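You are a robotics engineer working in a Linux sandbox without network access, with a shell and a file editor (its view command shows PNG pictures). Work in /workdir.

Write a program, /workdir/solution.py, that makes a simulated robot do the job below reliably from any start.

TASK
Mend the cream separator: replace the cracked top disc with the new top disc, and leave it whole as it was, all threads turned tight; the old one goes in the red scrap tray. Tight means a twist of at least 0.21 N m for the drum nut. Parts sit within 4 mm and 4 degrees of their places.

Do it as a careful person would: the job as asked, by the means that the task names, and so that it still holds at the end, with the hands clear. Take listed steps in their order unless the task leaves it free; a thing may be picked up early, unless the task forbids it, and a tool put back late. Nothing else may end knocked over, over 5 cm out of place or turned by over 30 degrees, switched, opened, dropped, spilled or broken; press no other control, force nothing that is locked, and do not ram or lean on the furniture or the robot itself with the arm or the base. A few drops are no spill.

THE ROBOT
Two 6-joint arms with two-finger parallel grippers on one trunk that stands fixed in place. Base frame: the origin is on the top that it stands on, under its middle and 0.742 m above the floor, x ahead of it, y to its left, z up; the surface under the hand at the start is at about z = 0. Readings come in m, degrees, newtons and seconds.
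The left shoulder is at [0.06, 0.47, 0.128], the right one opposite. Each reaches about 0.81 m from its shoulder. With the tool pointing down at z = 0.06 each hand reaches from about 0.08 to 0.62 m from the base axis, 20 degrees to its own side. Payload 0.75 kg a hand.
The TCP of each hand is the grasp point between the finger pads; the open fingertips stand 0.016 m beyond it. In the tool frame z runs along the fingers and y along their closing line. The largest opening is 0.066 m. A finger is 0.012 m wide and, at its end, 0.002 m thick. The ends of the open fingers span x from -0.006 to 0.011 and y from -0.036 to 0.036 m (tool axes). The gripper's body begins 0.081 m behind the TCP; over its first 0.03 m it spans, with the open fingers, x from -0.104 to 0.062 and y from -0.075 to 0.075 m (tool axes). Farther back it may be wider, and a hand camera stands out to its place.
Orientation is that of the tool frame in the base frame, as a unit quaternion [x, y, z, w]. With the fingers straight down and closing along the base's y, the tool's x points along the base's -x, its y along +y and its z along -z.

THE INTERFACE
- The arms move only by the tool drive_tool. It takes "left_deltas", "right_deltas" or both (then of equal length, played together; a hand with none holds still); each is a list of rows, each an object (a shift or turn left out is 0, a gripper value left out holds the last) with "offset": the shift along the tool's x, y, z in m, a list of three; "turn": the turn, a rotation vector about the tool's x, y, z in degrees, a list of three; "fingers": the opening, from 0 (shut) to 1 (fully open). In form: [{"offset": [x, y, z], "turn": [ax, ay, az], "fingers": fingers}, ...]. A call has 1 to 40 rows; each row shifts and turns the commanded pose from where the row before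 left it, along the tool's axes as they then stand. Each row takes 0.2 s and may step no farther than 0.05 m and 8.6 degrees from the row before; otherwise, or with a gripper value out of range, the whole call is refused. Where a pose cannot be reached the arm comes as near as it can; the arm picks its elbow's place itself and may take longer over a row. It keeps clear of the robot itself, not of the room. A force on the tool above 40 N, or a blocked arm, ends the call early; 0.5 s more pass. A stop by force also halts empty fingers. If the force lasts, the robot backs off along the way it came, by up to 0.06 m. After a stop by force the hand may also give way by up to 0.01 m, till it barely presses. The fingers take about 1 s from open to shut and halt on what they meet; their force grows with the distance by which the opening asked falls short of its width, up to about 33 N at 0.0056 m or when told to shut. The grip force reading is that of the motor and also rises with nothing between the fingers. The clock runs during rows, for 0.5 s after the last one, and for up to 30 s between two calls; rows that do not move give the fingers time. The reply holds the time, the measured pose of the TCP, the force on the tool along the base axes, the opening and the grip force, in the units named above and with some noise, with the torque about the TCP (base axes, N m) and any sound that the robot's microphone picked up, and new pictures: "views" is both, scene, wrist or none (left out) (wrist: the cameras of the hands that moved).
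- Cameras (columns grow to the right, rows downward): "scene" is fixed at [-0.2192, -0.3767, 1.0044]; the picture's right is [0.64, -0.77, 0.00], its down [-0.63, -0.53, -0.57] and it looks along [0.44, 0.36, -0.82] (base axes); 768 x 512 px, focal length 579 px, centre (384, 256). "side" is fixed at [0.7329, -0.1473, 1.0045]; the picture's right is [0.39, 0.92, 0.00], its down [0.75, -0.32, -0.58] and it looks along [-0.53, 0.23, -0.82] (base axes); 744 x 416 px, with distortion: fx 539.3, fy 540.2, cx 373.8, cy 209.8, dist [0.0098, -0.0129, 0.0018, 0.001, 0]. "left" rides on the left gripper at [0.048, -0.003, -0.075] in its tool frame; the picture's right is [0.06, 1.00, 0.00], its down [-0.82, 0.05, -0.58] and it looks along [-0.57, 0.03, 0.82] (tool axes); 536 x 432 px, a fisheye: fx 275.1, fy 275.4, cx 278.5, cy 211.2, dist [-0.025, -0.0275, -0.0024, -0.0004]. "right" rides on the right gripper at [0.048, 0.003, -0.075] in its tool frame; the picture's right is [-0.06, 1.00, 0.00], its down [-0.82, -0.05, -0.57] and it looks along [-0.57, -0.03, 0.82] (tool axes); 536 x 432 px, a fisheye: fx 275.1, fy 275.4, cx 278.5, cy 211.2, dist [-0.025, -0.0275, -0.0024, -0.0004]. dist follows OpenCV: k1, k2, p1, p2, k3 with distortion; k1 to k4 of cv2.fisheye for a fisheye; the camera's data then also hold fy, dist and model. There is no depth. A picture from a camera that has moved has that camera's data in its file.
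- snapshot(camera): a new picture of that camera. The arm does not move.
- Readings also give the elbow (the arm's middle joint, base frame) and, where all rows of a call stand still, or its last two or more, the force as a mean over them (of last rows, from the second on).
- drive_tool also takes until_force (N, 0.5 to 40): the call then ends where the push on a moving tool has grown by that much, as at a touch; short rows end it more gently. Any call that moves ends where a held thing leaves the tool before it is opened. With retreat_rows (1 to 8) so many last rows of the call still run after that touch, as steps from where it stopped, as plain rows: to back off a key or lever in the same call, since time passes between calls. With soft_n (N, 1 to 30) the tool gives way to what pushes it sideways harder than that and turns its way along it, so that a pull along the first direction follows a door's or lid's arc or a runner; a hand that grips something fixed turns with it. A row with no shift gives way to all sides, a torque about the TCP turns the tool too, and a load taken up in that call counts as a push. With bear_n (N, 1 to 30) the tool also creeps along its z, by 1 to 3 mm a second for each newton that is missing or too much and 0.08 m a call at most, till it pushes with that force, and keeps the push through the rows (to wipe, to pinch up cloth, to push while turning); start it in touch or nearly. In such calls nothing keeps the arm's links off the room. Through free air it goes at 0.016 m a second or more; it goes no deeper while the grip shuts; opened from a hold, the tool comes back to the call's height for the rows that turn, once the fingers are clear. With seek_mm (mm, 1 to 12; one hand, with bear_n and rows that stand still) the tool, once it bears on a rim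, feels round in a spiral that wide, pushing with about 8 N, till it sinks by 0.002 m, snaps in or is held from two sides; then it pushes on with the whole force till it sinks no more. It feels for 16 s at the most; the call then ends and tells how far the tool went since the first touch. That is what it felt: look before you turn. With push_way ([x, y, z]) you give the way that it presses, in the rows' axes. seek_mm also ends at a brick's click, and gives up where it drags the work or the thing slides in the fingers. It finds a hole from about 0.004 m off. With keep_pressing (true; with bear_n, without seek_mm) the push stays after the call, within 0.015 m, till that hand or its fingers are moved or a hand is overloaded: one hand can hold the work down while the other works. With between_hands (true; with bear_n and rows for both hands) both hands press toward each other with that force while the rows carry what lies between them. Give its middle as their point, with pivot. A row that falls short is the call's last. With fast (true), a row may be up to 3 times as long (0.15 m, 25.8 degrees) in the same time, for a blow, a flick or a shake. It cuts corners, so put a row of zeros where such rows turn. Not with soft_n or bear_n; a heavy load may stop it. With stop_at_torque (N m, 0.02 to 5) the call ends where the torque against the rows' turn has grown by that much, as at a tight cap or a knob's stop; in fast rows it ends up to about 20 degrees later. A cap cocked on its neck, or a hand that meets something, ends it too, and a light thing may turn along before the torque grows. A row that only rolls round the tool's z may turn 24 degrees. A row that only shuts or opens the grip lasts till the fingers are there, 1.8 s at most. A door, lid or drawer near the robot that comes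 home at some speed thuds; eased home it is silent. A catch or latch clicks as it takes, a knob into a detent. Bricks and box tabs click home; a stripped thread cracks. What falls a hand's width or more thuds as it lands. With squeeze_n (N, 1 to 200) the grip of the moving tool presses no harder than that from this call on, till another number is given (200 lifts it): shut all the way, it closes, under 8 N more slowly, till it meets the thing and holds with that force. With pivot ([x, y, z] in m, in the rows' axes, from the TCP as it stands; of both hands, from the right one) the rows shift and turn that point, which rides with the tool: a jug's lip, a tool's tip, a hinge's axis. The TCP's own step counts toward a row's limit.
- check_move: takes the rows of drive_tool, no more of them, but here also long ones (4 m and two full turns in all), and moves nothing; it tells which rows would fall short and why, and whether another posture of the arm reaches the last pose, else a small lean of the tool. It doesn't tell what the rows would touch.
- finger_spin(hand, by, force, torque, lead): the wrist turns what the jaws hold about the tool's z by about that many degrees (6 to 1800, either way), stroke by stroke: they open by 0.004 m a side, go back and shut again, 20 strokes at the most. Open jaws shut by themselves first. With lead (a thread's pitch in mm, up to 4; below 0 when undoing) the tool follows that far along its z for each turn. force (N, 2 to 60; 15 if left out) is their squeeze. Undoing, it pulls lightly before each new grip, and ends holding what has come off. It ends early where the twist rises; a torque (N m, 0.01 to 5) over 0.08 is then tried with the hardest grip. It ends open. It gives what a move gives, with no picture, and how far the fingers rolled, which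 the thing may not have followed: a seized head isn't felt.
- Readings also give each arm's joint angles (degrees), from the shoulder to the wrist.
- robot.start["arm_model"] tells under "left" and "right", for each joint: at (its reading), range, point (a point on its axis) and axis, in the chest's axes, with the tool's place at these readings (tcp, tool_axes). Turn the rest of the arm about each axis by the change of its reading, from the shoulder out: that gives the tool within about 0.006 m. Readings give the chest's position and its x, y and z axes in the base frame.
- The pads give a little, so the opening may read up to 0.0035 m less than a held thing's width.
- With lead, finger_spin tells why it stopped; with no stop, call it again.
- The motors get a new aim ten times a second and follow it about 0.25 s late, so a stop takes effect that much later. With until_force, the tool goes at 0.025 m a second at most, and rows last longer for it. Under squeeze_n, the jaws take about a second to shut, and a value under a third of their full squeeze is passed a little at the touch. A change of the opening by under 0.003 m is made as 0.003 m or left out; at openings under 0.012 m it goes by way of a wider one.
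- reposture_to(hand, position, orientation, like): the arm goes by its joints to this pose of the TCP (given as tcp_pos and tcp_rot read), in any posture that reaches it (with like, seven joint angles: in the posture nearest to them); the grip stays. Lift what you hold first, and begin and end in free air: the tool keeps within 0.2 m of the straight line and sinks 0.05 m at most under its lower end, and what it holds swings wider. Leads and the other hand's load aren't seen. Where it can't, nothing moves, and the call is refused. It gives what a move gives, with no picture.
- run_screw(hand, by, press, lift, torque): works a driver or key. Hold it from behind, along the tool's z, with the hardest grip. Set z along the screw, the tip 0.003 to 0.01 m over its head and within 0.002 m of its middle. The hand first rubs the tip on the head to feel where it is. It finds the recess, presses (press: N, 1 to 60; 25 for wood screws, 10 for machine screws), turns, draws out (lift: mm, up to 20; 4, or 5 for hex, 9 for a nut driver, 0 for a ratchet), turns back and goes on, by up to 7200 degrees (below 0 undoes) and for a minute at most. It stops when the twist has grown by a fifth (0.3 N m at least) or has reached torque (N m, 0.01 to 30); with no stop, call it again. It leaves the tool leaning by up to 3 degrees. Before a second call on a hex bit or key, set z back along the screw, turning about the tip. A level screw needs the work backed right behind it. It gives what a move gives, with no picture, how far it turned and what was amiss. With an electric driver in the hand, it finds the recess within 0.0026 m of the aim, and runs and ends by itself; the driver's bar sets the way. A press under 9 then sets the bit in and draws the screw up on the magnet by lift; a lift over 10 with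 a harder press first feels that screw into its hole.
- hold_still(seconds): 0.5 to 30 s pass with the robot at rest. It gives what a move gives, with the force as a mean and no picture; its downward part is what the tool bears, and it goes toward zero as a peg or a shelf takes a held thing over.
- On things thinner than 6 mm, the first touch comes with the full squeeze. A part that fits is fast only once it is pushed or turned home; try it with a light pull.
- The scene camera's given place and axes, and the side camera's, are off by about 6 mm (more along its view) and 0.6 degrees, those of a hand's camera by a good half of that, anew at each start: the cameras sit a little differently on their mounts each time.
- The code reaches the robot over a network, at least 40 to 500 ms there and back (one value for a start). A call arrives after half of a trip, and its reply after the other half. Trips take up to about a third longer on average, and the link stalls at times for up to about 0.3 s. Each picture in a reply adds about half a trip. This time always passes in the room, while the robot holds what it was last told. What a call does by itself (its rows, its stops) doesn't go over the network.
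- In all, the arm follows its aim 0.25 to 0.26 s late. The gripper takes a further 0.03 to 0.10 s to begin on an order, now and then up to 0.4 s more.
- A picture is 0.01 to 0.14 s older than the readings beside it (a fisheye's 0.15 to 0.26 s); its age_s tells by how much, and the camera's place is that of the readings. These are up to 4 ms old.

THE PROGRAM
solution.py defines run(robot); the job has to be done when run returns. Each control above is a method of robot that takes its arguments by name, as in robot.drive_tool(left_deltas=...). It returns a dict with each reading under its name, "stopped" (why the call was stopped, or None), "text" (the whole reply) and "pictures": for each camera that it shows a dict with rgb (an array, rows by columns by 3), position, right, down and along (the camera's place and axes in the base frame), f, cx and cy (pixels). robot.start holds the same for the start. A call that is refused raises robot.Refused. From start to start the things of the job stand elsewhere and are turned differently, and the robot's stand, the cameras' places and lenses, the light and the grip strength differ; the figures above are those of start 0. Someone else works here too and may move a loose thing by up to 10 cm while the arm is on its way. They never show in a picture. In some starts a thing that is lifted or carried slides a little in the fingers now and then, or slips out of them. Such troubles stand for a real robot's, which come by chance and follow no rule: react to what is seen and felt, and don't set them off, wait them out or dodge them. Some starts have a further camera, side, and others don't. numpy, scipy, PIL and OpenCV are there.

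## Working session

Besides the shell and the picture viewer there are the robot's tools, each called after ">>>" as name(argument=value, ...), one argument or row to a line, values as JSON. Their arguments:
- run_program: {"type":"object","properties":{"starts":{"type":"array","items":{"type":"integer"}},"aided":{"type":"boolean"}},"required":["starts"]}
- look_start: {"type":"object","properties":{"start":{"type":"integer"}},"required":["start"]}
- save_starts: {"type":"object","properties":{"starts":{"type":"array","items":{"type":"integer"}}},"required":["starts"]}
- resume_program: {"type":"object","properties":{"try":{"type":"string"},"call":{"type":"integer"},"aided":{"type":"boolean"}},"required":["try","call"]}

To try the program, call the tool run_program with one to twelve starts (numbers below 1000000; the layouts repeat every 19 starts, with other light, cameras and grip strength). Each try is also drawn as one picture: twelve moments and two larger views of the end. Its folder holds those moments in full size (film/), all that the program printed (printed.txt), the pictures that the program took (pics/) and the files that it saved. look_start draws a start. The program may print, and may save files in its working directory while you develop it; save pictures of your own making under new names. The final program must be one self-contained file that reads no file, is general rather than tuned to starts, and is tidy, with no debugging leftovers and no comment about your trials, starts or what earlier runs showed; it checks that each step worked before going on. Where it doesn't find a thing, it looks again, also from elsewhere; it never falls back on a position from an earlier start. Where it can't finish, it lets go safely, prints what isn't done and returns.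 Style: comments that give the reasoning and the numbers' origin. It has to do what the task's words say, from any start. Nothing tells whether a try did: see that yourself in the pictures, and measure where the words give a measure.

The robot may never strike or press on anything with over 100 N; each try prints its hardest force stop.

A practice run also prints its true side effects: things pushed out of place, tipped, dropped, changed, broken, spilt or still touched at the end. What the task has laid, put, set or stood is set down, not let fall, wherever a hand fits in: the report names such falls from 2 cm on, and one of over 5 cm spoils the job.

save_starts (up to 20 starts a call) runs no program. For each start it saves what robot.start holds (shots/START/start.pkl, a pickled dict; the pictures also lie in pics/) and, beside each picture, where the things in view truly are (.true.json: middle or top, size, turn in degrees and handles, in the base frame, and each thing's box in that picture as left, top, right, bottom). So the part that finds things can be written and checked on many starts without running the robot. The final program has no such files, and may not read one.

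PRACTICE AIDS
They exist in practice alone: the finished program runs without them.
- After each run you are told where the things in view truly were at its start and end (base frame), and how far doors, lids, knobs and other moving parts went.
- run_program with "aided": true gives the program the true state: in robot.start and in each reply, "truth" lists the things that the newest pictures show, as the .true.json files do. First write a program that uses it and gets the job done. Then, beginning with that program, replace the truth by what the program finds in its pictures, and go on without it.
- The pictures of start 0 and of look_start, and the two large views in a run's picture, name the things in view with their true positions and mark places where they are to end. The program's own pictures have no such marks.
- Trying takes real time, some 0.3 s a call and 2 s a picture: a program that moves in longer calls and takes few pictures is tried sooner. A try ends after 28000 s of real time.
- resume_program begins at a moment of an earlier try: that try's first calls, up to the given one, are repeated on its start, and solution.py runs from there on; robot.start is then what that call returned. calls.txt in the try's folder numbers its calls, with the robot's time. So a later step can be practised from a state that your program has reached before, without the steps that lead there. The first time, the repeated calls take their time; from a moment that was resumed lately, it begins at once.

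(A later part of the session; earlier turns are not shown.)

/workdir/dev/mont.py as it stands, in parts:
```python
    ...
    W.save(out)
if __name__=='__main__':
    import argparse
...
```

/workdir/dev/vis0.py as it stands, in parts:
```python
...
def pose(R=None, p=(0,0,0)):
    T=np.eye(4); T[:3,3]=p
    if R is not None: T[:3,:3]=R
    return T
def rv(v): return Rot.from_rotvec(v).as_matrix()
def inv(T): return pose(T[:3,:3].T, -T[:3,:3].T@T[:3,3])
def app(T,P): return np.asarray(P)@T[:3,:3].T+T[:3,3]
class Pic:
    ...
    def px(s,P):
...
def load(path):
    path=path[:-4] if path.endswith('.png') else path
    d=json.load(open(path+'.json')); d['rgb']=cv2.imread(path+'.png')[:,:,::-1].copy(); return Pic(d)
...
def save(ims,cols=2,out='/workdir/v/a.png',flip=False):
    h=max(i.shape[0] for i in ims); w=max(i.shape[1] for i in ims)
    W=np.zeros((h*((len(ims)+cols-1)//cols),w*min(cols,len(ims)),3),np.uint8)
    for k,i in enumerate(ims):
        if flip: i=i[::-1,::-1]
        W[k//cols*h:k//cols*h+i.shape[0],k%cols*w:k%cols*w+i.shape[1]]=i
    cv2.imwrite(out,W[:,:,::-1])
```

View /workdir/v/a.png

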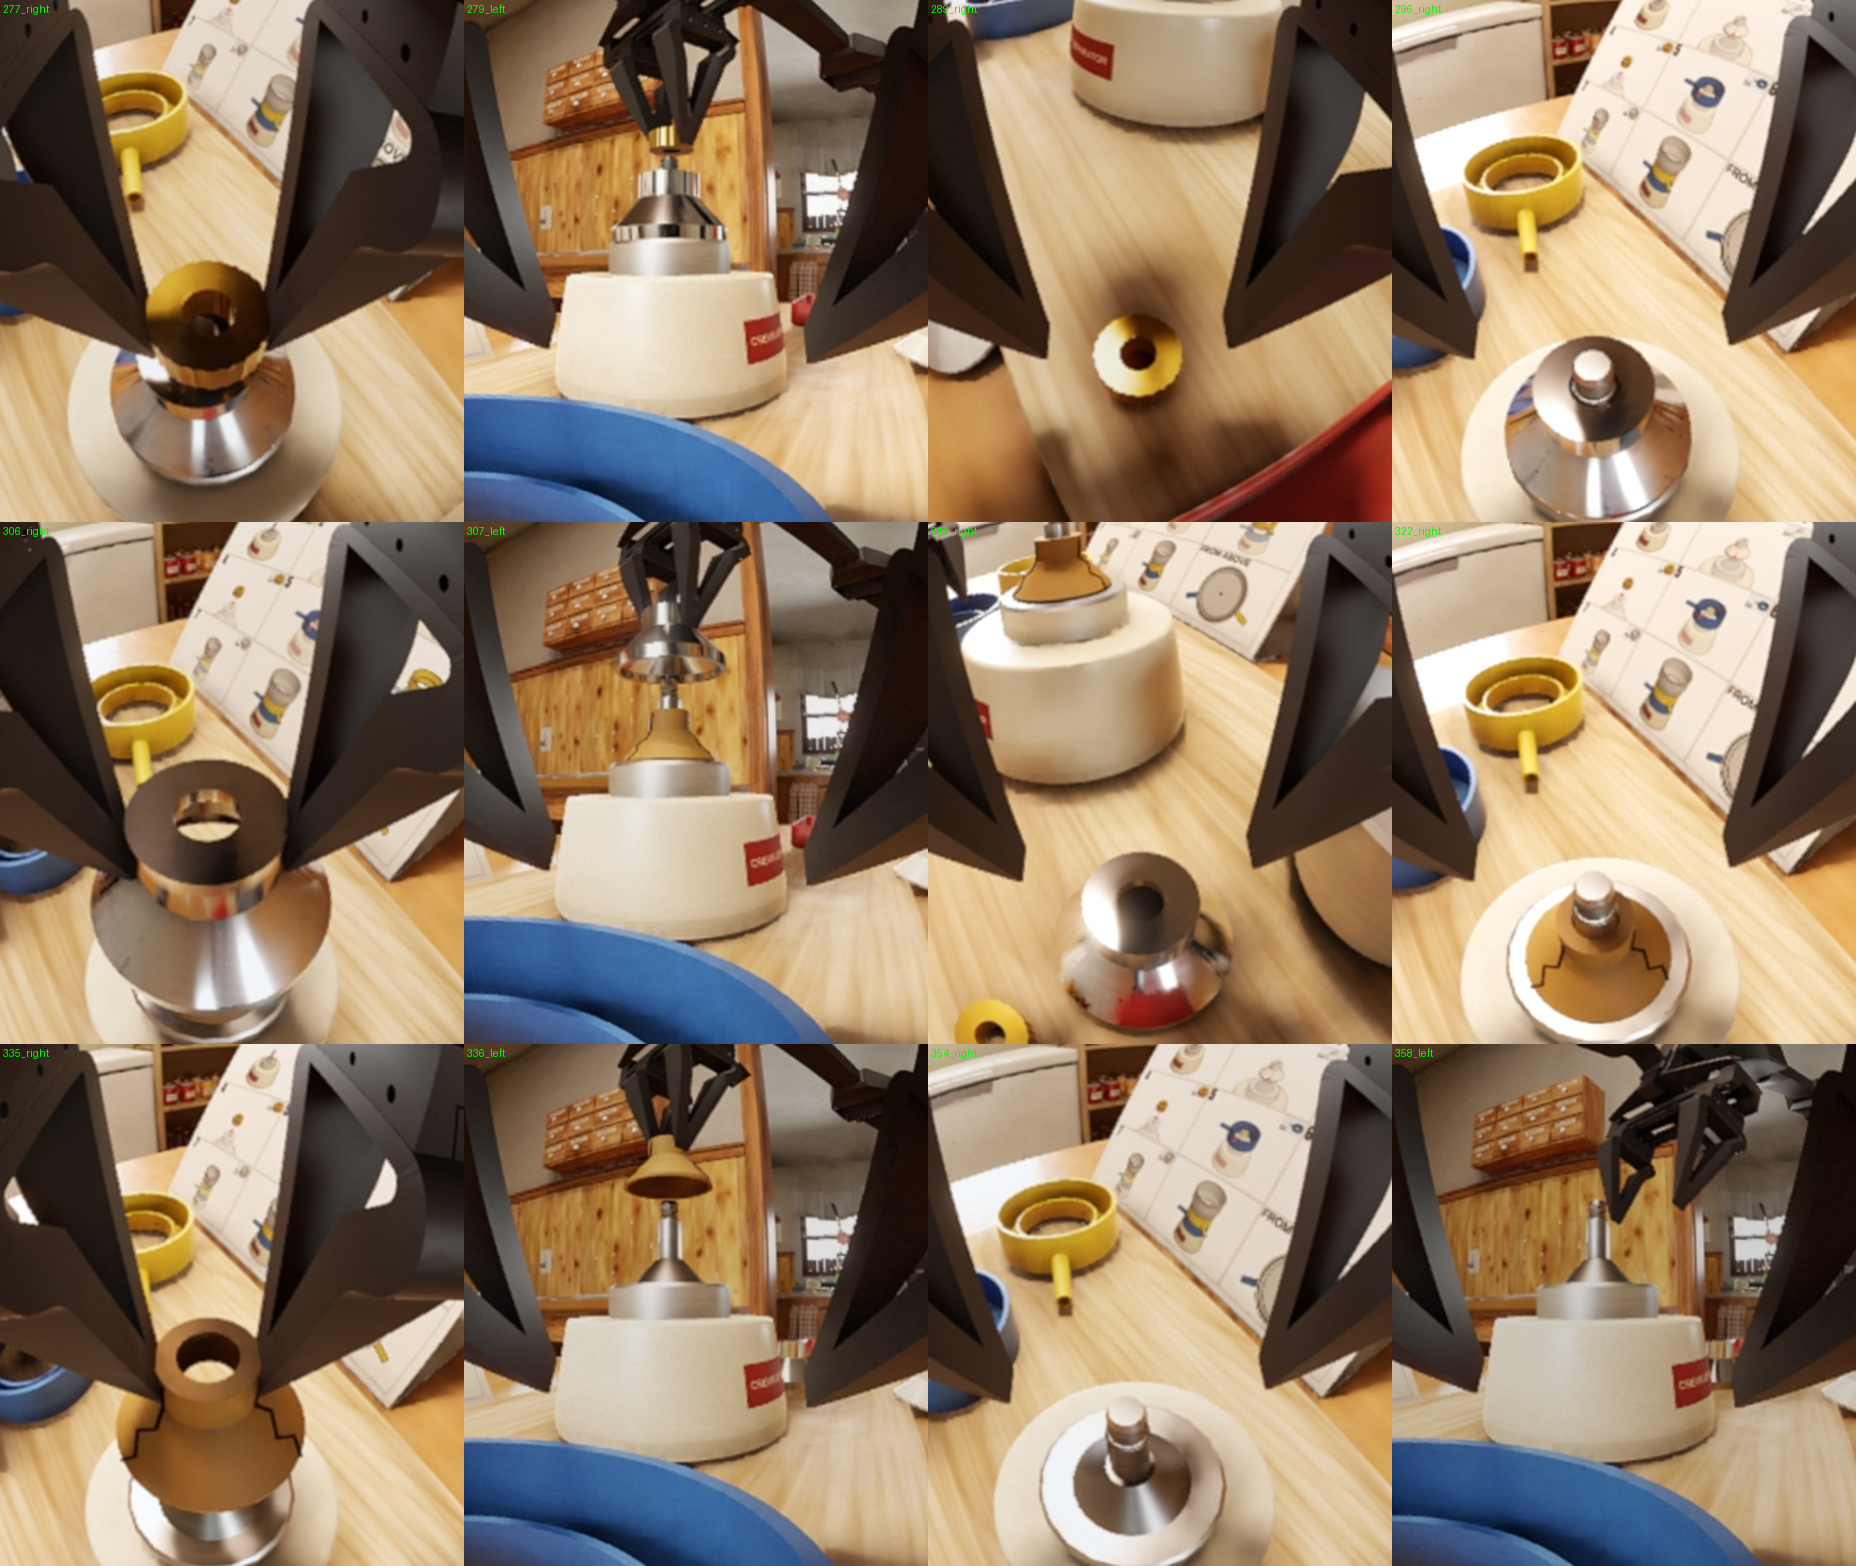

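```bash
cd /workdir/dev; python3 -c "
from vis0 import *
import pickle
ims=[]
for i in range(19):
    s=pickle.load(open(f'../shots/{i}/start.pkl','rb'))
    for side in ['left','right']:
        p=Pic(s['pictures'][side]); T=pose(Rot.from_quat(s[side+'_tcp_rot']).as_matrix(),s[side+'_tcp_pos'])
        M=inv(T)@p.T
        if i<5: print(i,side,(M[:3,3]*1000).round(1),np.degrees(Rot.from_matrix(M[:3,:3]).as_rotvec()).round(1),p.f,p.c,p.k,p.rgb.shape)
        if side=='right' and i<12: ims.append(p.rgb)
    print(i,[(c,s['pictures'][c]['rgb'].shape,s['pictures'][c]['f']) for c in ('scene','side','left','right')]) if i>=5 and i%3==0 else 0
save(ims,4,flip=True)
"
```

```text
0 left [ 47.5  -2.6 -75.5] [-28.1 -26.6  83.7] [275.1 275.4] [278.  210.7] [-0.025  -0.0275 -0.0024 -0.0004] (432, 536, 3)
0 right [ 47.3   3.  -74.2] [-26.9 -28.6  90.3] [275.1 275.4] [278.  210.7] [-0.025  -0.0275 -0.0024 -0.0004] (432, 536, 3)
1 left [ 48.3  -3.3 -75.3] [-28.1 -26.4  83.7] [275.1 275.4] [278.  210.7] [-0.025  -0.0275 -0.0024 -0.0004] (432, 536, 3)
1 right [ 48.1   2.8 -73.7] [-26.9 -28.5  90.3] [275.1 275.4] [278.  210.7] [-0.025  -0.0275 -0.0024 -0.0004] (432, 536, 3)
2 left [ 47.9  -3.  -75.7] [-28.  -26.4  83.7] [275.1 275.4] [278.  210.7] [-0.025  -0.0275 -0.0024 -0.0004] (432, 536, 3)
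2 right [ 47.8   2.4 -73.7] [-26.8 -28.5  90.3] [275.1 275.4] [278.  210.7] [-0.025  -0.0275 -0.0024 -0.0004] (432, 536, 3)
3 left [ 48.   -3.  -75.5] [-28.  -26.4  83.6] [275.1 275.4] [278.  210.7] [-0.025  -0.0275 -0.0024 -0.0004] (432, 536, 3)
3 right [ 48.4   2.8 -74. ] [-26.8 -28.5  90.2] [275.1 275.4] [278.  210.7] [-0.025  -0.0275 -0.0024 -0.0004] (432, 536, 3)
4 left [ 47.5  -2.9 -75.4] [-28.  -26.6  83.6] [275.1 275.4] [278.  210.7] [-0.025  -0.0275 -0.0024 -0.0004] (432, 536, 3)
4 right [ 47.5   2.8 -73.9] [-26.8 -28.6  90.3] [275.1 275.4] [278.  210.7] [-0.025  -0.0275 -0.0024 -0.0004] (432, 536, 3)
6 [('scene', (512, 768, 3), 703.4), ('side', (416, 744, 3), 447.2), ('left', (432, 536, 3), 275.1), ('right', (432, 536, 3), 275.1)]
9 [('scene', (512, 768, 3), 703.4), ('side', (416, 744, 3), 521.1), ('left', (432, 536, 3), 275.1), ('right', (432, 536, 3), 275.1)]
12 [('scene', (512, 768, 3), 703.4), ('side', (416, 744, 3), 556.9), ('left', (432, 536, 3), 275.1), ('right', (432, 536, 3), 275.1)]
15 [('scene', (512, 768, 3), 703.4), ('side', (416, 744, 3), 524.5), ('left', (432, 536, 3), 275.1), ('right', (432, 536, 3), 275.1)]
18 [('scene', (512, 768, 3), 527.5), ('side', (416, 744, 3), 471.3), ('left', (432, 536, 3), 275.1), ('right', (432, 536, 3), 275.1)]
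```

View /workdir/v/a.png

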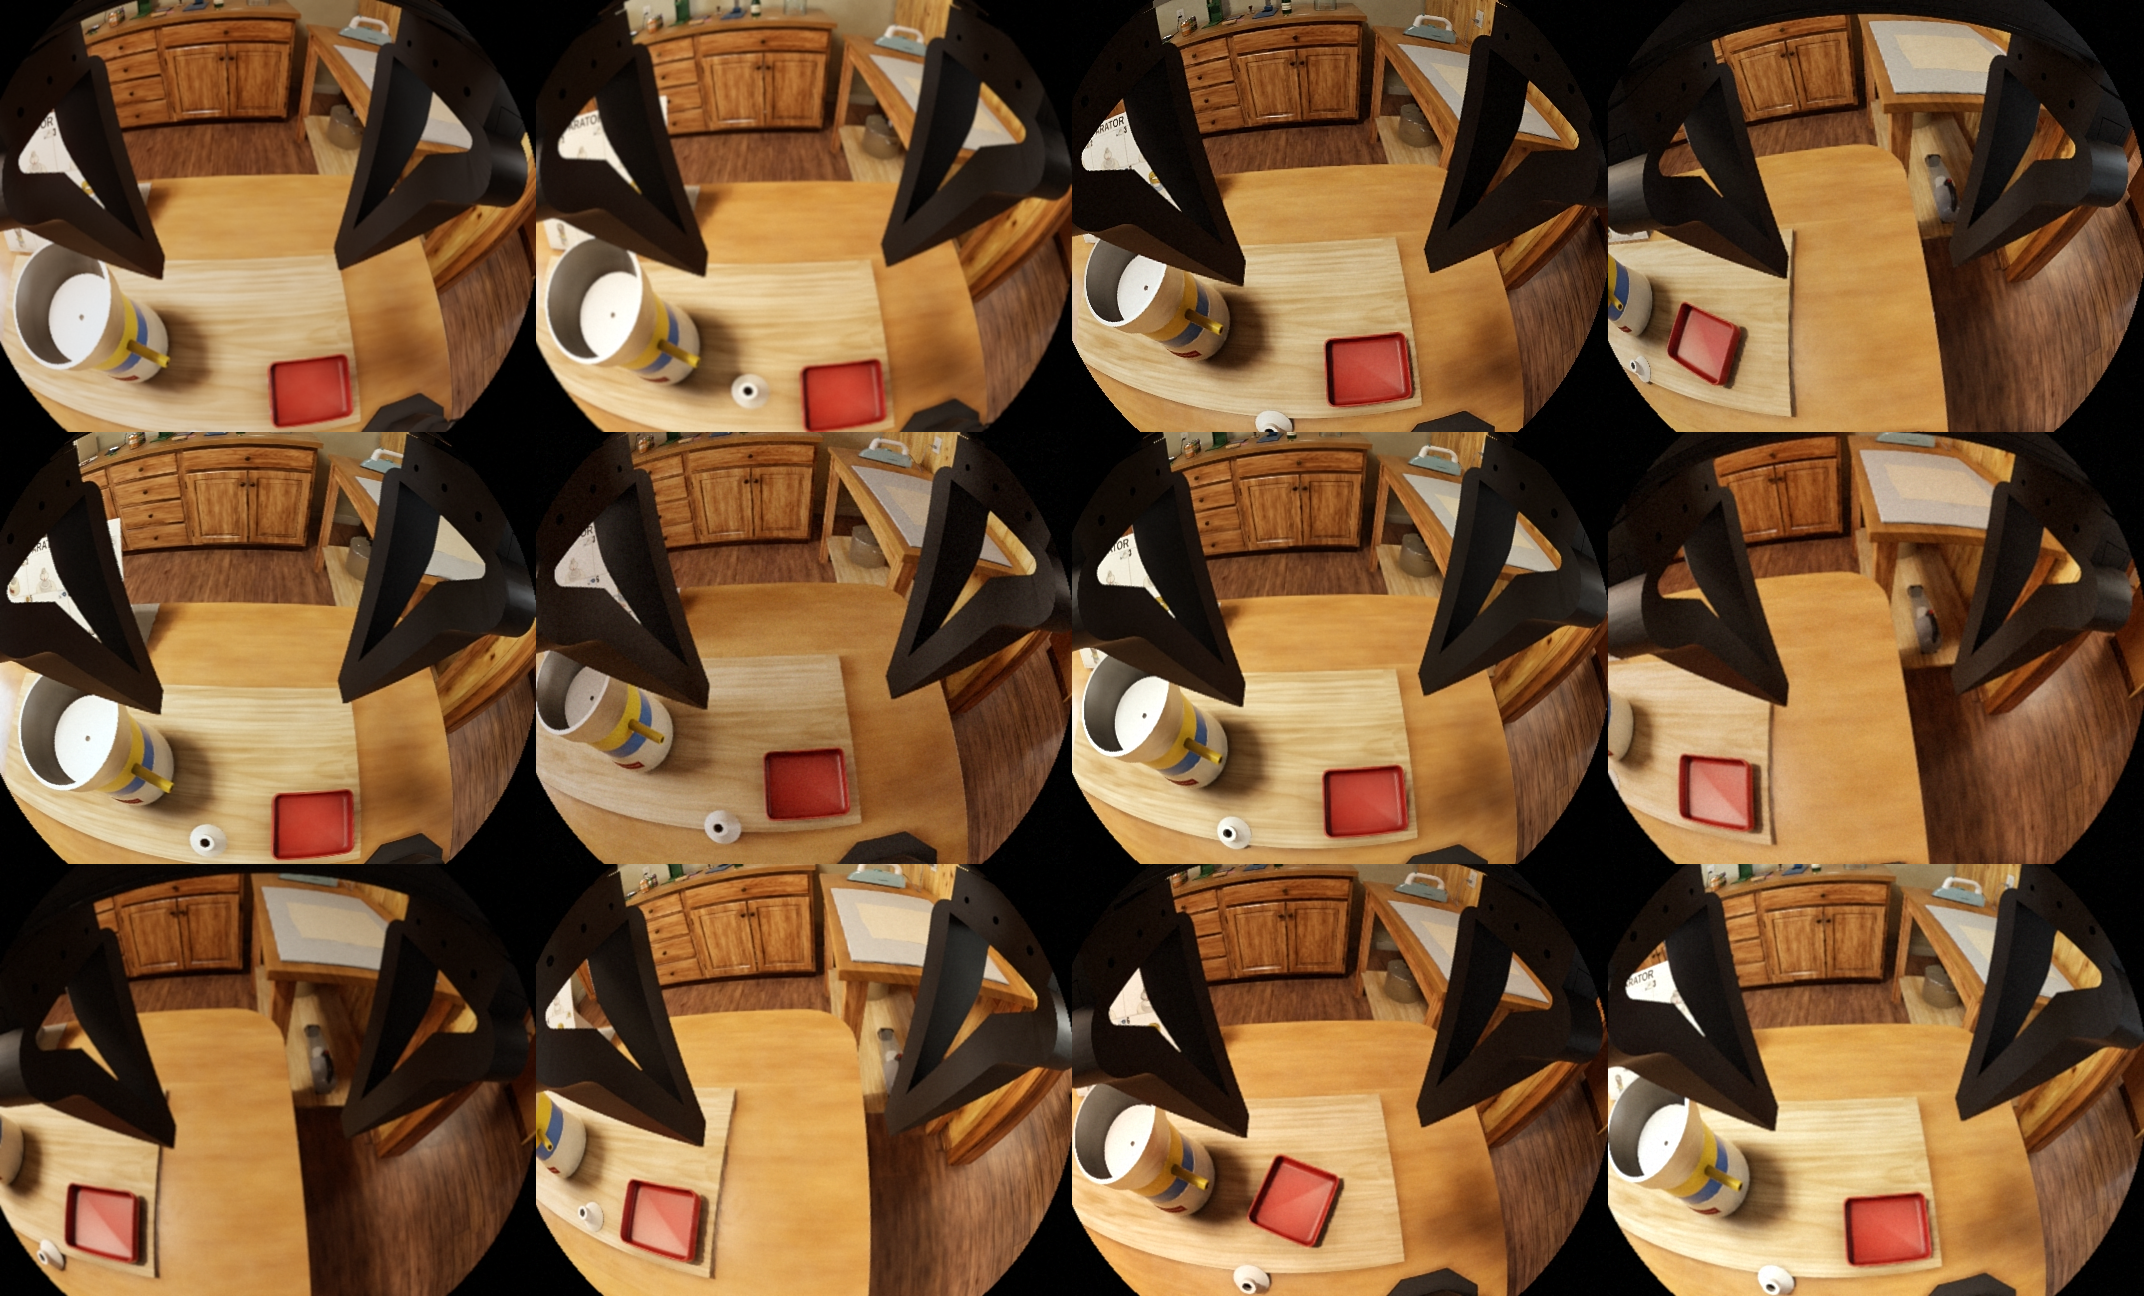

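```bash
cd /workdir/dev; cat > ortho.py <<'EOF'
from vis0 import *
def ortho(pic,C,z0,z1,w,S=6,T=None):
    T=pic.T if T is None else T
    d=np.array(C[:2])-T[:2,3]; d/=np.linalg.norm(d); e=np.array([d[1],-d[0],0])
    a,b=np.meshgrid(np.arange(-w*S,w*S)/S/1000,(z1-np.arange((z1-z0)*S)/S)/1000)
    P=np.array([C[0],C[1],0])+a.reshape(-1,1)*e+b.reshape(-1,1)*np.array([0,0,1])
    uv=pic.px(app(inv(T),P)).reshape(a.shape+(2,)).astype(np.float32)
    im=cv2.remap(pic.rgb,uv[...,0],uv[...,1],cv2.INTER_CUBIC)
    for z in range(int(np.ceil(z0/10))*10,z1,10):
        y=int((z1-z)*S); im[y:y+1,::4]=(0,255,0); cv2.putText(im,str(z),(0,y),0,0.4,(0,255,0))
    for x in range(-w//10*10+10,w,10):
        im[::4,int((x+w)*S)]=(0,255,0); cv2.putText(im,str(x),(int((x+w)*S),10),0,0.4,(0,255,0))
    return im
if __name__=='__main__':
    R='../runs/'
    C=(0.305,-0.005)
    save([ortho(load(R+n),C,70,180,55,5) for n in ['004_start0/pics/174_left','010_start0/pics/307_left','010_start0/pics/358_left']]+[ortho(load(R+n),C,0,260,90,3) for n in ['003_start0/pics/007_left','003_start0/pics/040_left','004_start0/pics/100_right']],3)
EOF
python3 ortho.py
```

```text
(no output)
```

View /workdir/v/a.png

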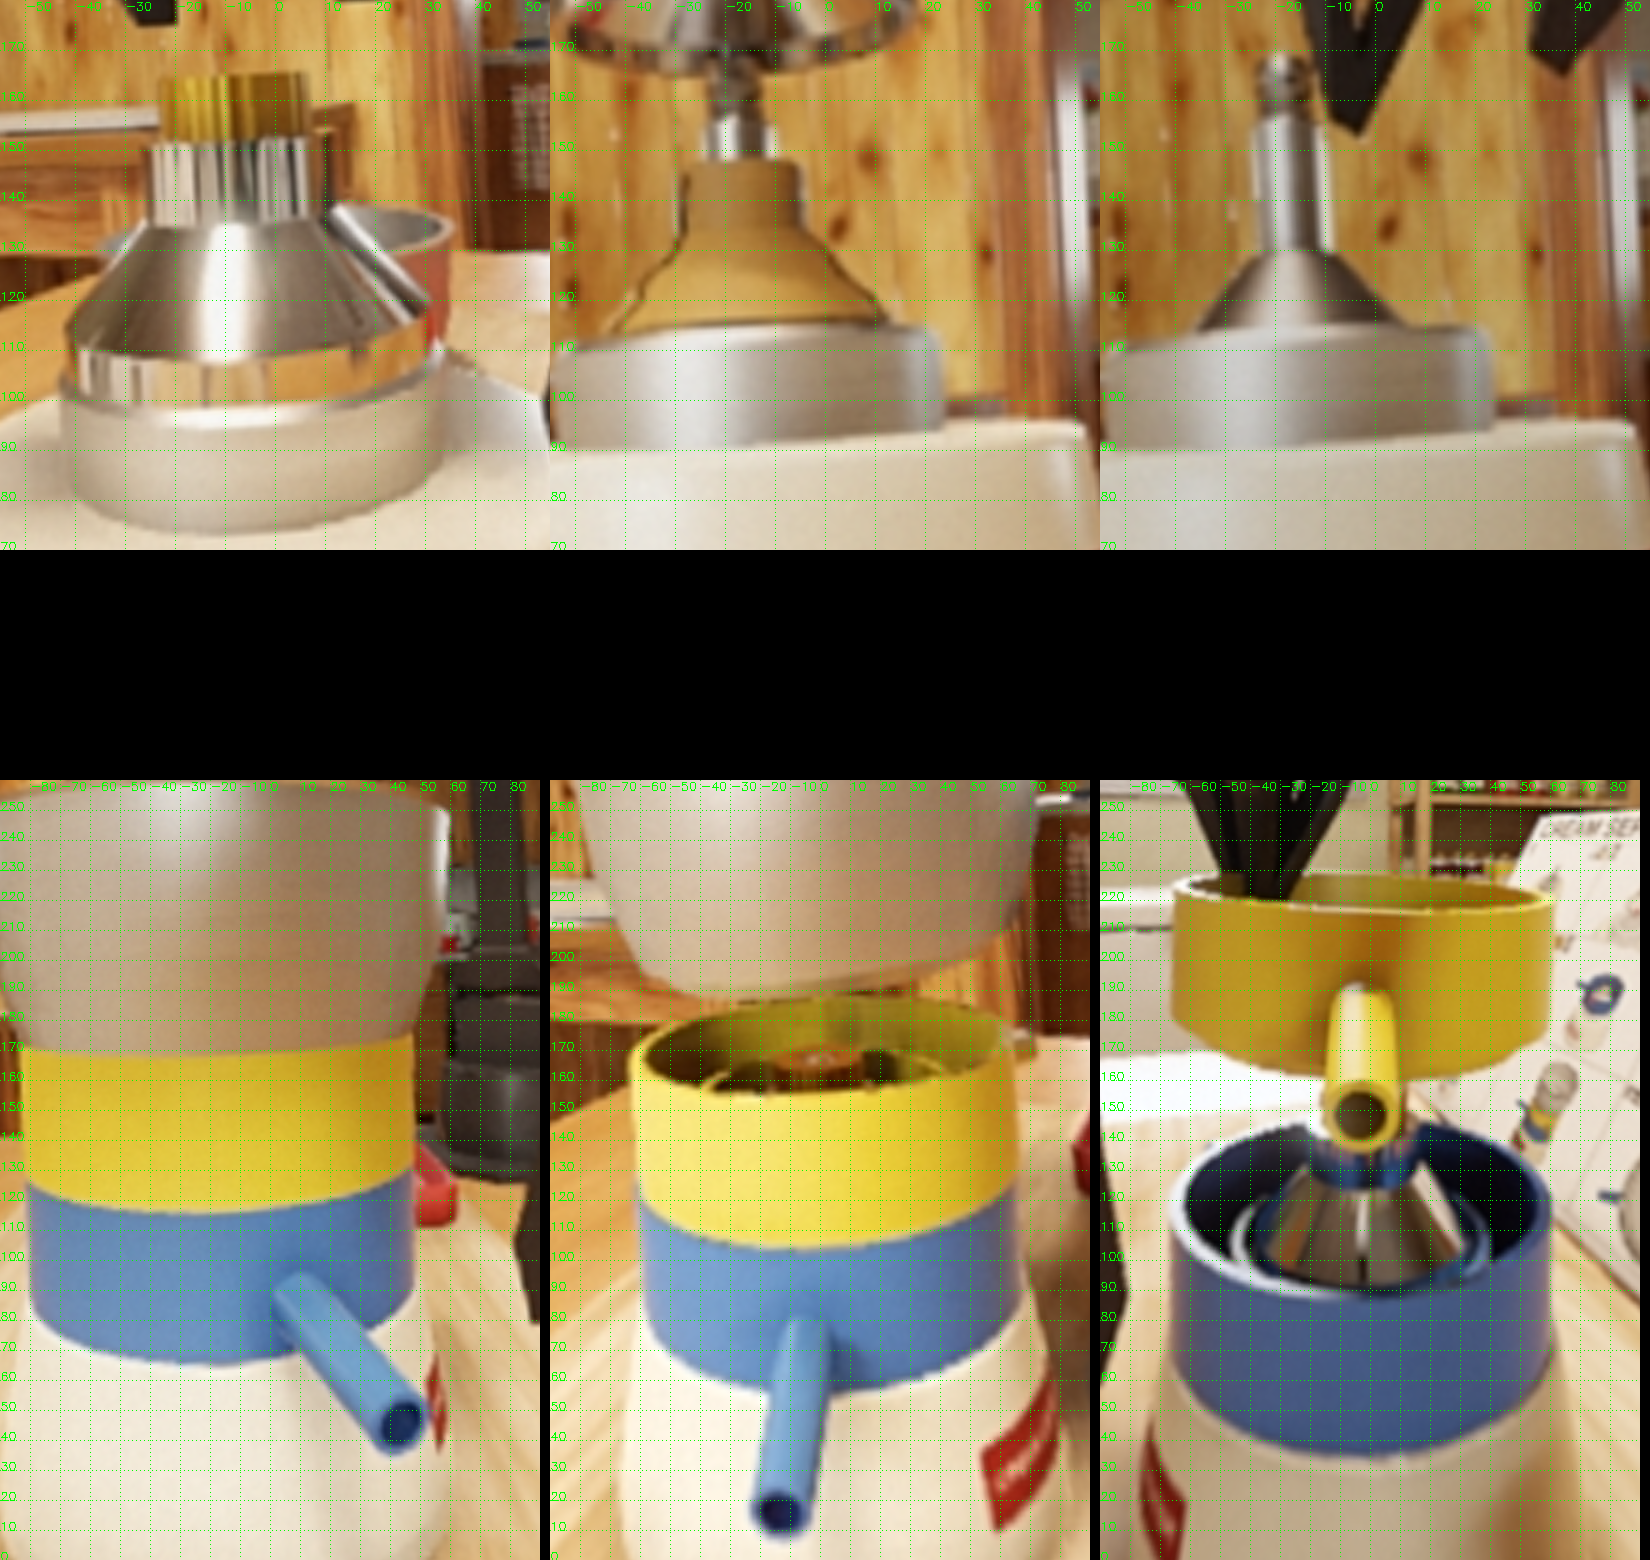

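```bash
cd /workdir/dev; python3 -c "
from vis0 import *
import pickle
M={}
for side in ['left','right']:
    Ms=[]
    for i in range(19):
        s=pickle.load(open(f'../shots/{i}/start.pkl','rb'))
        p=Pic(s['pictures'][side]); T=pose(Rot.from_quat(s[side+'_tcp_rot']).as_matrix(),s[side+'_tcp_pos']); Ms.append(inv(T)@p.T)
    M[side]=pose(Rot.from_matrix([m[:3,:3] for m in Ms]).mean().as_matrix(),np.mean([m[:3,3] for m in Ms],0)); print(side,M[side][:3,3],np.degrees(Rot.from_matrix(M[side][:3,:3]).as_rotvec()),np.std([m[:3,3] for m in Ms],0))
pickle.dump(M,open('mount.pkl','wb'))
ims=[]
for n,side,op in [('010_start0/pics/354_right','right',0.066),('010_start0/pics/335_right','right',0.0233),('002_start0/pics/007_left','left',0.066)]:
  p=load('../runs/'+n)
  for sg in (1,-1):
    S=7
    a,b=np.meshgrid(np.arange(-35*S,35*S)/S/1000,np.arange(-70*S,30*S)/S/1000)
    P=np.c_[a.ravel(),np.full(a.size,sg*op/2),b.ravel()]
    uv=p.px(app(inv(M[side]),P)).reshape(a.shape+(2,)).astype(np.float32)
    im=cv2.remap((255*(p.rgb/255)**0.5).astype(np.uint8),uv[...,0],uv[...,1],cv2.INTER_CUBIC)
    for z in range(-70,30,10): im[(z+70)*S,::4]=(0,255,0); cv2.putText(im,str(z),(0,(z+70)*S),0,0.4,(0,255,0))
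    for x in range(-30,35,10): im[::4,(x+35)*S]=(0,255,0); cv2.putText(im,str(x),((x+35)*S,10),0,0.4,(0,255,0))
    ims.append(im)
save(ims[:4],4)
"
```

```text
left [ 0.0478 -0.003  -0.0753] [-28.0702 -26.4266  83.6462] [0.0007 0.0004 0.0009]
right [ 0.0479  0.0028 -0.0739] [-26.8496 -28.5291  90.2243] [0.0003 0.0003 0.0002]
```

View /workdir/v/a.png

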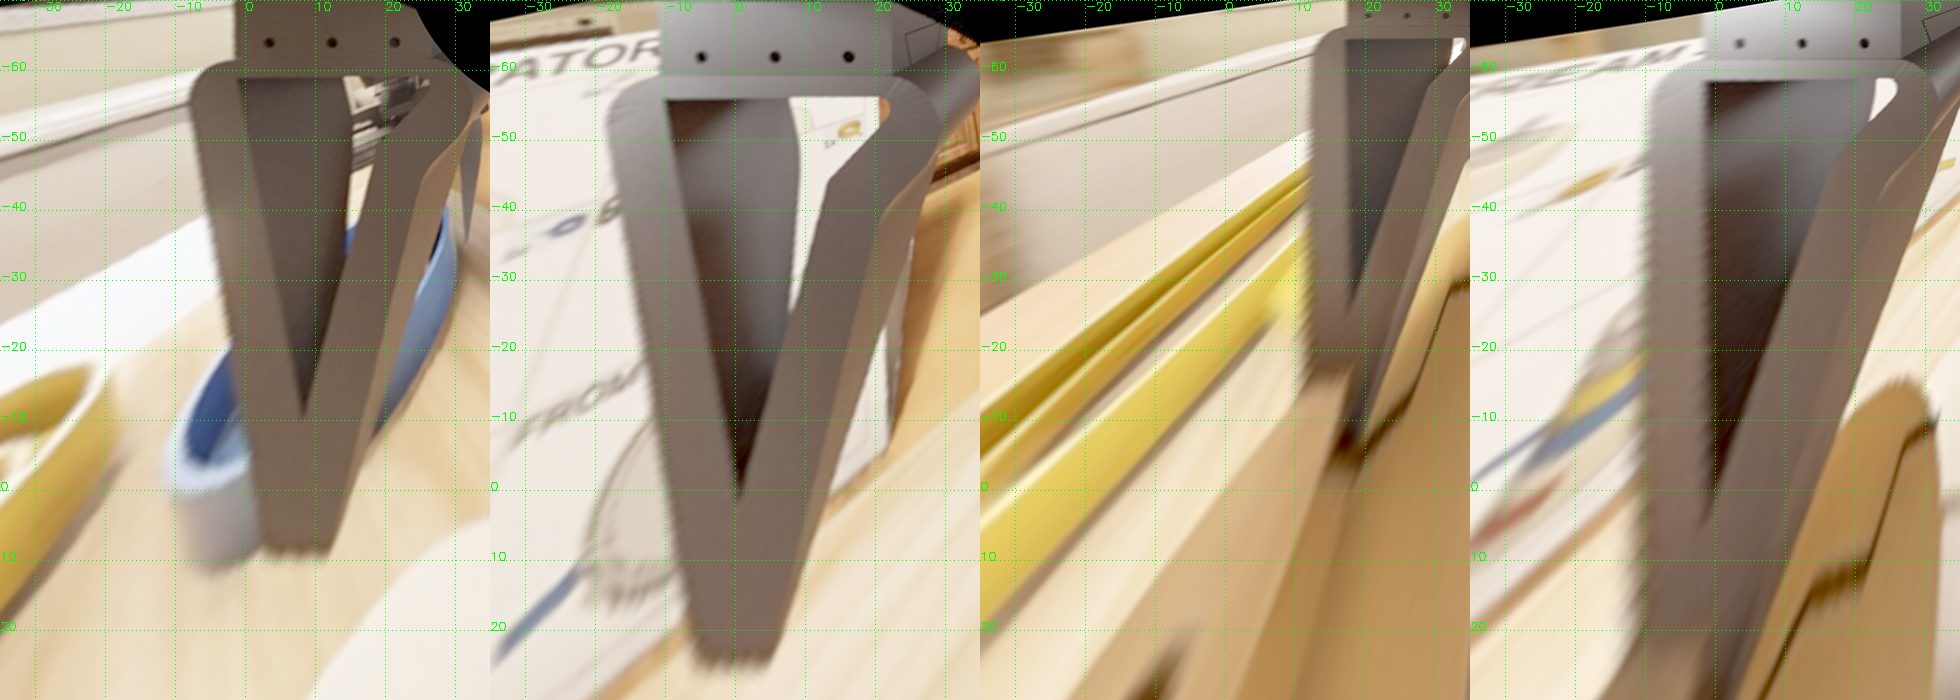

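```bash
cd /workdir/dev; python3 -c "
from vis0 import *
ims=[]
for n in ['002_start0/pics/024_right','010_start0/pics/345_right']:
    p=load('../runs/'+n); S=2
    im=cv2.resize((255*(p.rgb/255)**0.6).astype(np.uint8),None,fx=S,fy=S,interpolation=cv2.INTER_CUBIC)[100:]
    for v in range(60,432,20): im[v*S-100,::5]=(0,255,0); cv2.putText(im,str(v),(0,v*S-100),0,0.4,(0,255,0))
    for u in range(0,536,20): im[::5,u*S]=(0,255,0); cv2.putText(im,str(u),(u*S,10),0,0.4,(0,255,0))
    ims.append(im)
save(ims,1)
"
```

```text
(no output)
```

View /workdir/v/a.png

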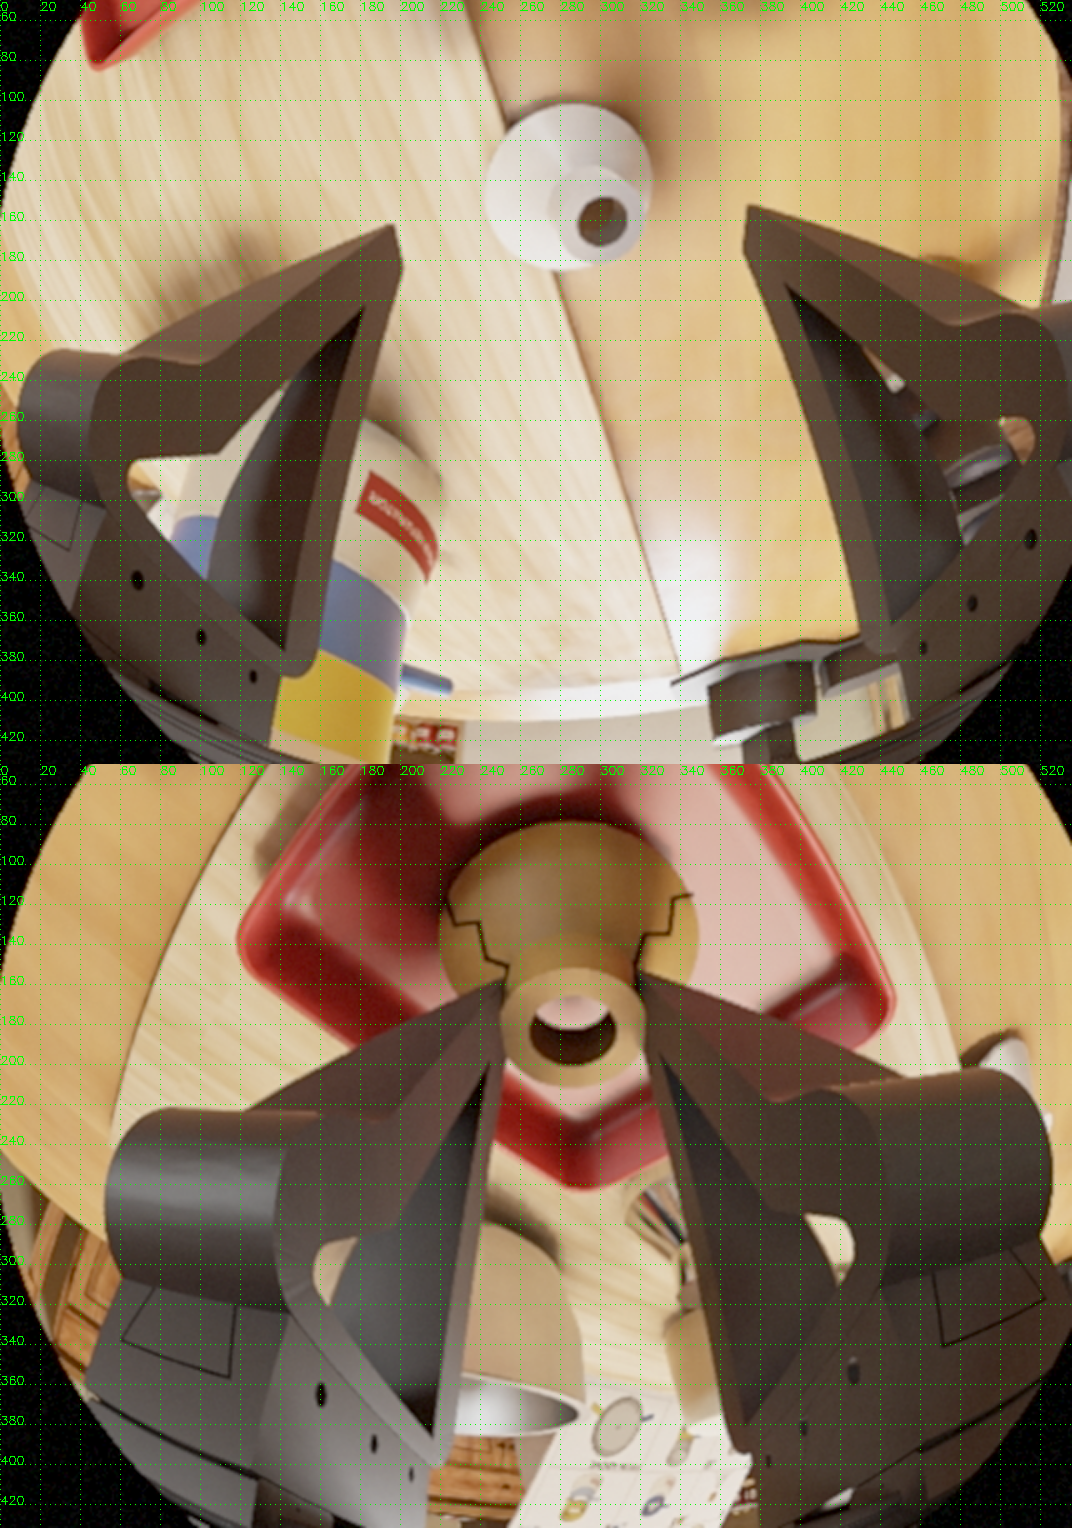

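```bash
cd /workdir/dev; cat > eng0.py <<'EOF'
"""dev engine for geometry fitting"""
from vis0 import *
import pickle, glob, os
MOUNT=pickle.load(open('/workdir/dev/mount.pkl','rb'))
class Body:
    def __init__(s,outline,frame=np.eye(4)):
        o=np.array(outline,float); s.v=o[:,:2]/1000; s.w=o[:,2]; s.sw=o[:,3] if o.shape[1]>3 else np.ones(len(o)); s.frame=frame.copy()
    def contour(s,eye,step):
        P,D,W,V=[],[],[],[]
        v=s.v; d=np.diff(v,axis=0); n=np.c_[d[:,1],-d[:,0]]/np.linalg.norm(d,axis=1)[:,None]
        for i in np.nonzero(s.w)[0]:
            k=int(np.clip(6.3*v[i,0]/step,10,150)); a=np.arange(k)*2*np.pi/k; c,sn=np.cos(a),np.sin(a)
            m=n[max(i-1,0)]+n[min(i,len(n)-1)]; m/=np.linalg.norm(m)
            P.append(np.c_[v[i,0]*c,v[i,0]*sn,np.full(k,v[i,1])]); D.append(np.c_[-sn,c,0*a]); W.append(np.full(k,s.w[i])); V.append(np.c_[np.full(k,i),0*a,m[0]*c,m[0]*sn,0*a+m[1]])
        rho,phi=np.hypot(eye[0],eye[1]),np.arctan2(eye[1],eye[0])
        for i in range(len(d)):
            if n[i,0]<0.05 or not s.sw[i]: continue
            c=(n[i,0]*v[i,0]-n[i,1]*(eye[2]-v[i,1]))/(n[i,0]*rho+1e-12); k=int(np.linalg.norm(d[i])/step)
            if abs(c)>0.97 or k<1: continue
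            t=(np.arange(k)+.5)/k; rz=v[i]+t[:,None]*d[i]
            for a in (phi+np.arccos(c),phi-np.arccos(c)):
                c_,sn=np.cos(a),np.sin(a)
                P.append(np.c_[rz[:,0]*c_,rz[:,0]*sn,rz[:,1]]); e=d[i]/np.linalg.norm(d[i]); D.append(np.tile([e[0]*c_,e[0]*sn,e[1]],(k,1))); W.append(np.full(k,s.sw[i])); V.append(np.c_[np.full(k,i),t,np.tile([n[i,0]*c_,n[i,0]*sn,n[i,1]],(k,1))])
        if not P: return np.zeros((0,3)),np.zeros((0,3)),np.zeros(0),np.zeros((0,5))
        return np.vstack(P),np.vstack(D),np.concatenate(W),np.vstack(V)
    def hides(s,P,eye):
        r0,z0=s.v[:-1].T; dr,dz=np.diff(s.v,axis=0).T; dz=np.where(np.abs(dz)<2e-5,2e-5,dz); k=dr/dz
        E=eye-P; A=r0+k*(P[:,2:]-z0); B=k*E[:,2:]
        a=(E[:,:2]**2).sum(1)[:,None]-B*B; b=(P[:,:2]*E[:,:2]).sum(1)[:,None]-A*B; c=(P[:,:2]**2).sum(1)[:,None]-A*A
        disc=b*b-a*c; root=np.sqrt(np.maximum(disc,0)); hit=np.zeros(len(P),bool)
        for sg in (-1,1):
            t=(-b+sg*root)/a; u=(P[:,2:]+t*E[:,2:]-z0)/dz
            hit|=((disc>0)&(t>0)&(t<1)&(u>=0)&(u<=1)).any(1)
        return hit
def profiles(pic,uv,nrm,reach):
    if not hasattr(pic,'img'): pic.img=cv2.GaussianBlur(pic.rgb.astype(np.float32),(0,0),0.6)
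    d=np.arange(-reach-1,reach+1.01,0.5); tg=nrm[:,::-1]*[1,-1]; acc=0
    for t in (-1.5,0,1.5):
        g=(uv[:,None]+t*tg[:,None]+d[None,:,None]*nrm[:,None]).astype(np.float32)
        acc=acc+cv2.remap(pic.img,g[...,0],g[...,1],cv2.INTER_CUBIC,borderMode=cv2.BORDER_REPLICATE)/3
    return d[1:-1],np.linalg.norm(acc[:,2:]-acc[:,:-2],axis=2)
def snap_edges(pic,uv,nrm,sigma,g0=8):
    d,g=profiles(pic,uv,nrm,np.ceil(2.5*sigma))
    l,m,r=g[:,:-2],g[:,1:-1],g[:,2:]; peak=(m>=l)&(m>r)
    off=d[1:-1]+0.25*(l-r)/np.minimum(l-2*m+r,-1e-6)*peak
    sc=peak*m*m/(m*m+g0*g0)*np.exp(-off**2/(2*sigma**2))*(0.6+0.4*m/(m.max(1)[:,None]+1e-6))
    j=sc.argmax(1); i=np.arange(len(uv)); return off[i,j],sc[i,j]
def dpx(pic,Pc):
    uv=pic.px(Pc); return uv,np.stack([(pic.px(Pc+1e-5*e)-uv)/1e-5 for e in np.eye(3)],2)
def readlog(run):
    out=[]
    with open(run+'/log.pkl','rb') as f:
        while True:
            try: out.append(pickle.load(f))
            except EOFError: break
    return out
EOF
ls ../runs/010_start0/; python3 -c "
from eng0 import *
p=load('../runs/002_start0/pics/024_right')
obs={'apex':[(66,-1,181.5,203.5),(66,1,392.5,191.5),(23.2,-1,245,197.5),(23.2,1,330,194)],
'd1':[(66,-1,68.5,340),(66,1,515.5,319),(23.2,-1,161,365),(23.2,1,427,353)],
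'd2':[(66,-1,100.5,368),(66,1,486,351.5),(23.2,-1,187,390),(23.2,1,402,381)],
'd3':[(66,-1,126.5,388),(66,1,461.5,374),(23.2,-1,206,404.5),(23.2,1,384,398)],
'tipn':[(66,-1,197,162),(66,1,374,153),(23.2,-1,253,156),(23.2,1,318,153)],
'tipf':[(66,-1,201,183),(66,1,371.5,175)],
'far':[(66,-1,157,378),(66,1,430.5,369),(23.2,-1,227,393),(23.2,1,365.5,389)],
'notch':[(66,-1,141,388),(66,1,449,376),(23.2,-1,216,404),(23.2,1,374,396)],
'shoulder':[(66,-1,103,231),(66,1,477,213),(23.2,-1,192,227),(23.2,1,392,218)],
'cylin':[(66,-1,65,229),(66,1,508,207),(23.2,-1,163,225),(23.2,1,417,213)],
'cylout':[(66,-1,33,225),(23.2,-1,85,222),(23.2,1,493,203)],
'cylmid':[(66,-1,10,258),(23.2,-1,53,267),(23.2,1,526,252)],
'cyllow':[(66,-1,18,290),(23.2,-1,63,308),(23.2,1,520,285)],
}
names=list(obs)
def res(x):
    T=MOUNT['right']@pose(rv(x[3:6]),[0,0,0]); T[:3,3]+=x[:3]; r=[x[:3]/[0.0001,0.01,0.0001],x[3:6]/0.01]
    for k,n in enumerate(names):
        X=x[6+3*k:9+3*k]
        for op,sg,u,v in obs[n]: r.append(p.px(app(inv(T),np.array([X[0],sg*(op/2000+X[1]),X[2]])))[0]-[u-.5,v-.5])
    return np.concatenate(r)
x=least_squares(res,np.r_[np.zeros(6),np.tile([0,0,-0.02],len(names))],x_scale=0.001).x
print(x[:3]*1000,np.degrees(x[3:6]),np.std(res(x)))
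for k,n in enumerate(names): print(n,(x[6+3*k:9+3*k]*1000).round(1))
"
```

```text
calls.txt
film
film.png
log.pkl
pics
printed.txt
solution.py
[ 0.     -3.0608 -0.    ] [-0.0087  0.0002 -0.2513] 1.0261574803953981
apex [ 2.5  1.8 -1.3]
d1 [ 12.    7.8 -60.3]
d2 [ -0.2   7.9 -60.3]
d3 [-12.1   7.7 -60.3]
tipn [ 8.4  0.2 17.6]
tipf [-7372981.4  5009462.2 13760494.6]
far [-26.1   7.1 -52.1]
notch [-17.6   7.1 -58.1]
shoulder [ 18.7   6.6 -36.2]
cylin [ 26.3   6.4 -45.3]
cylout [ 23.7  28.  -40.1]
cylmid [ 23.3  28.3 -52.9]
cyllow [ 15.6  30.6 -55.4]
```

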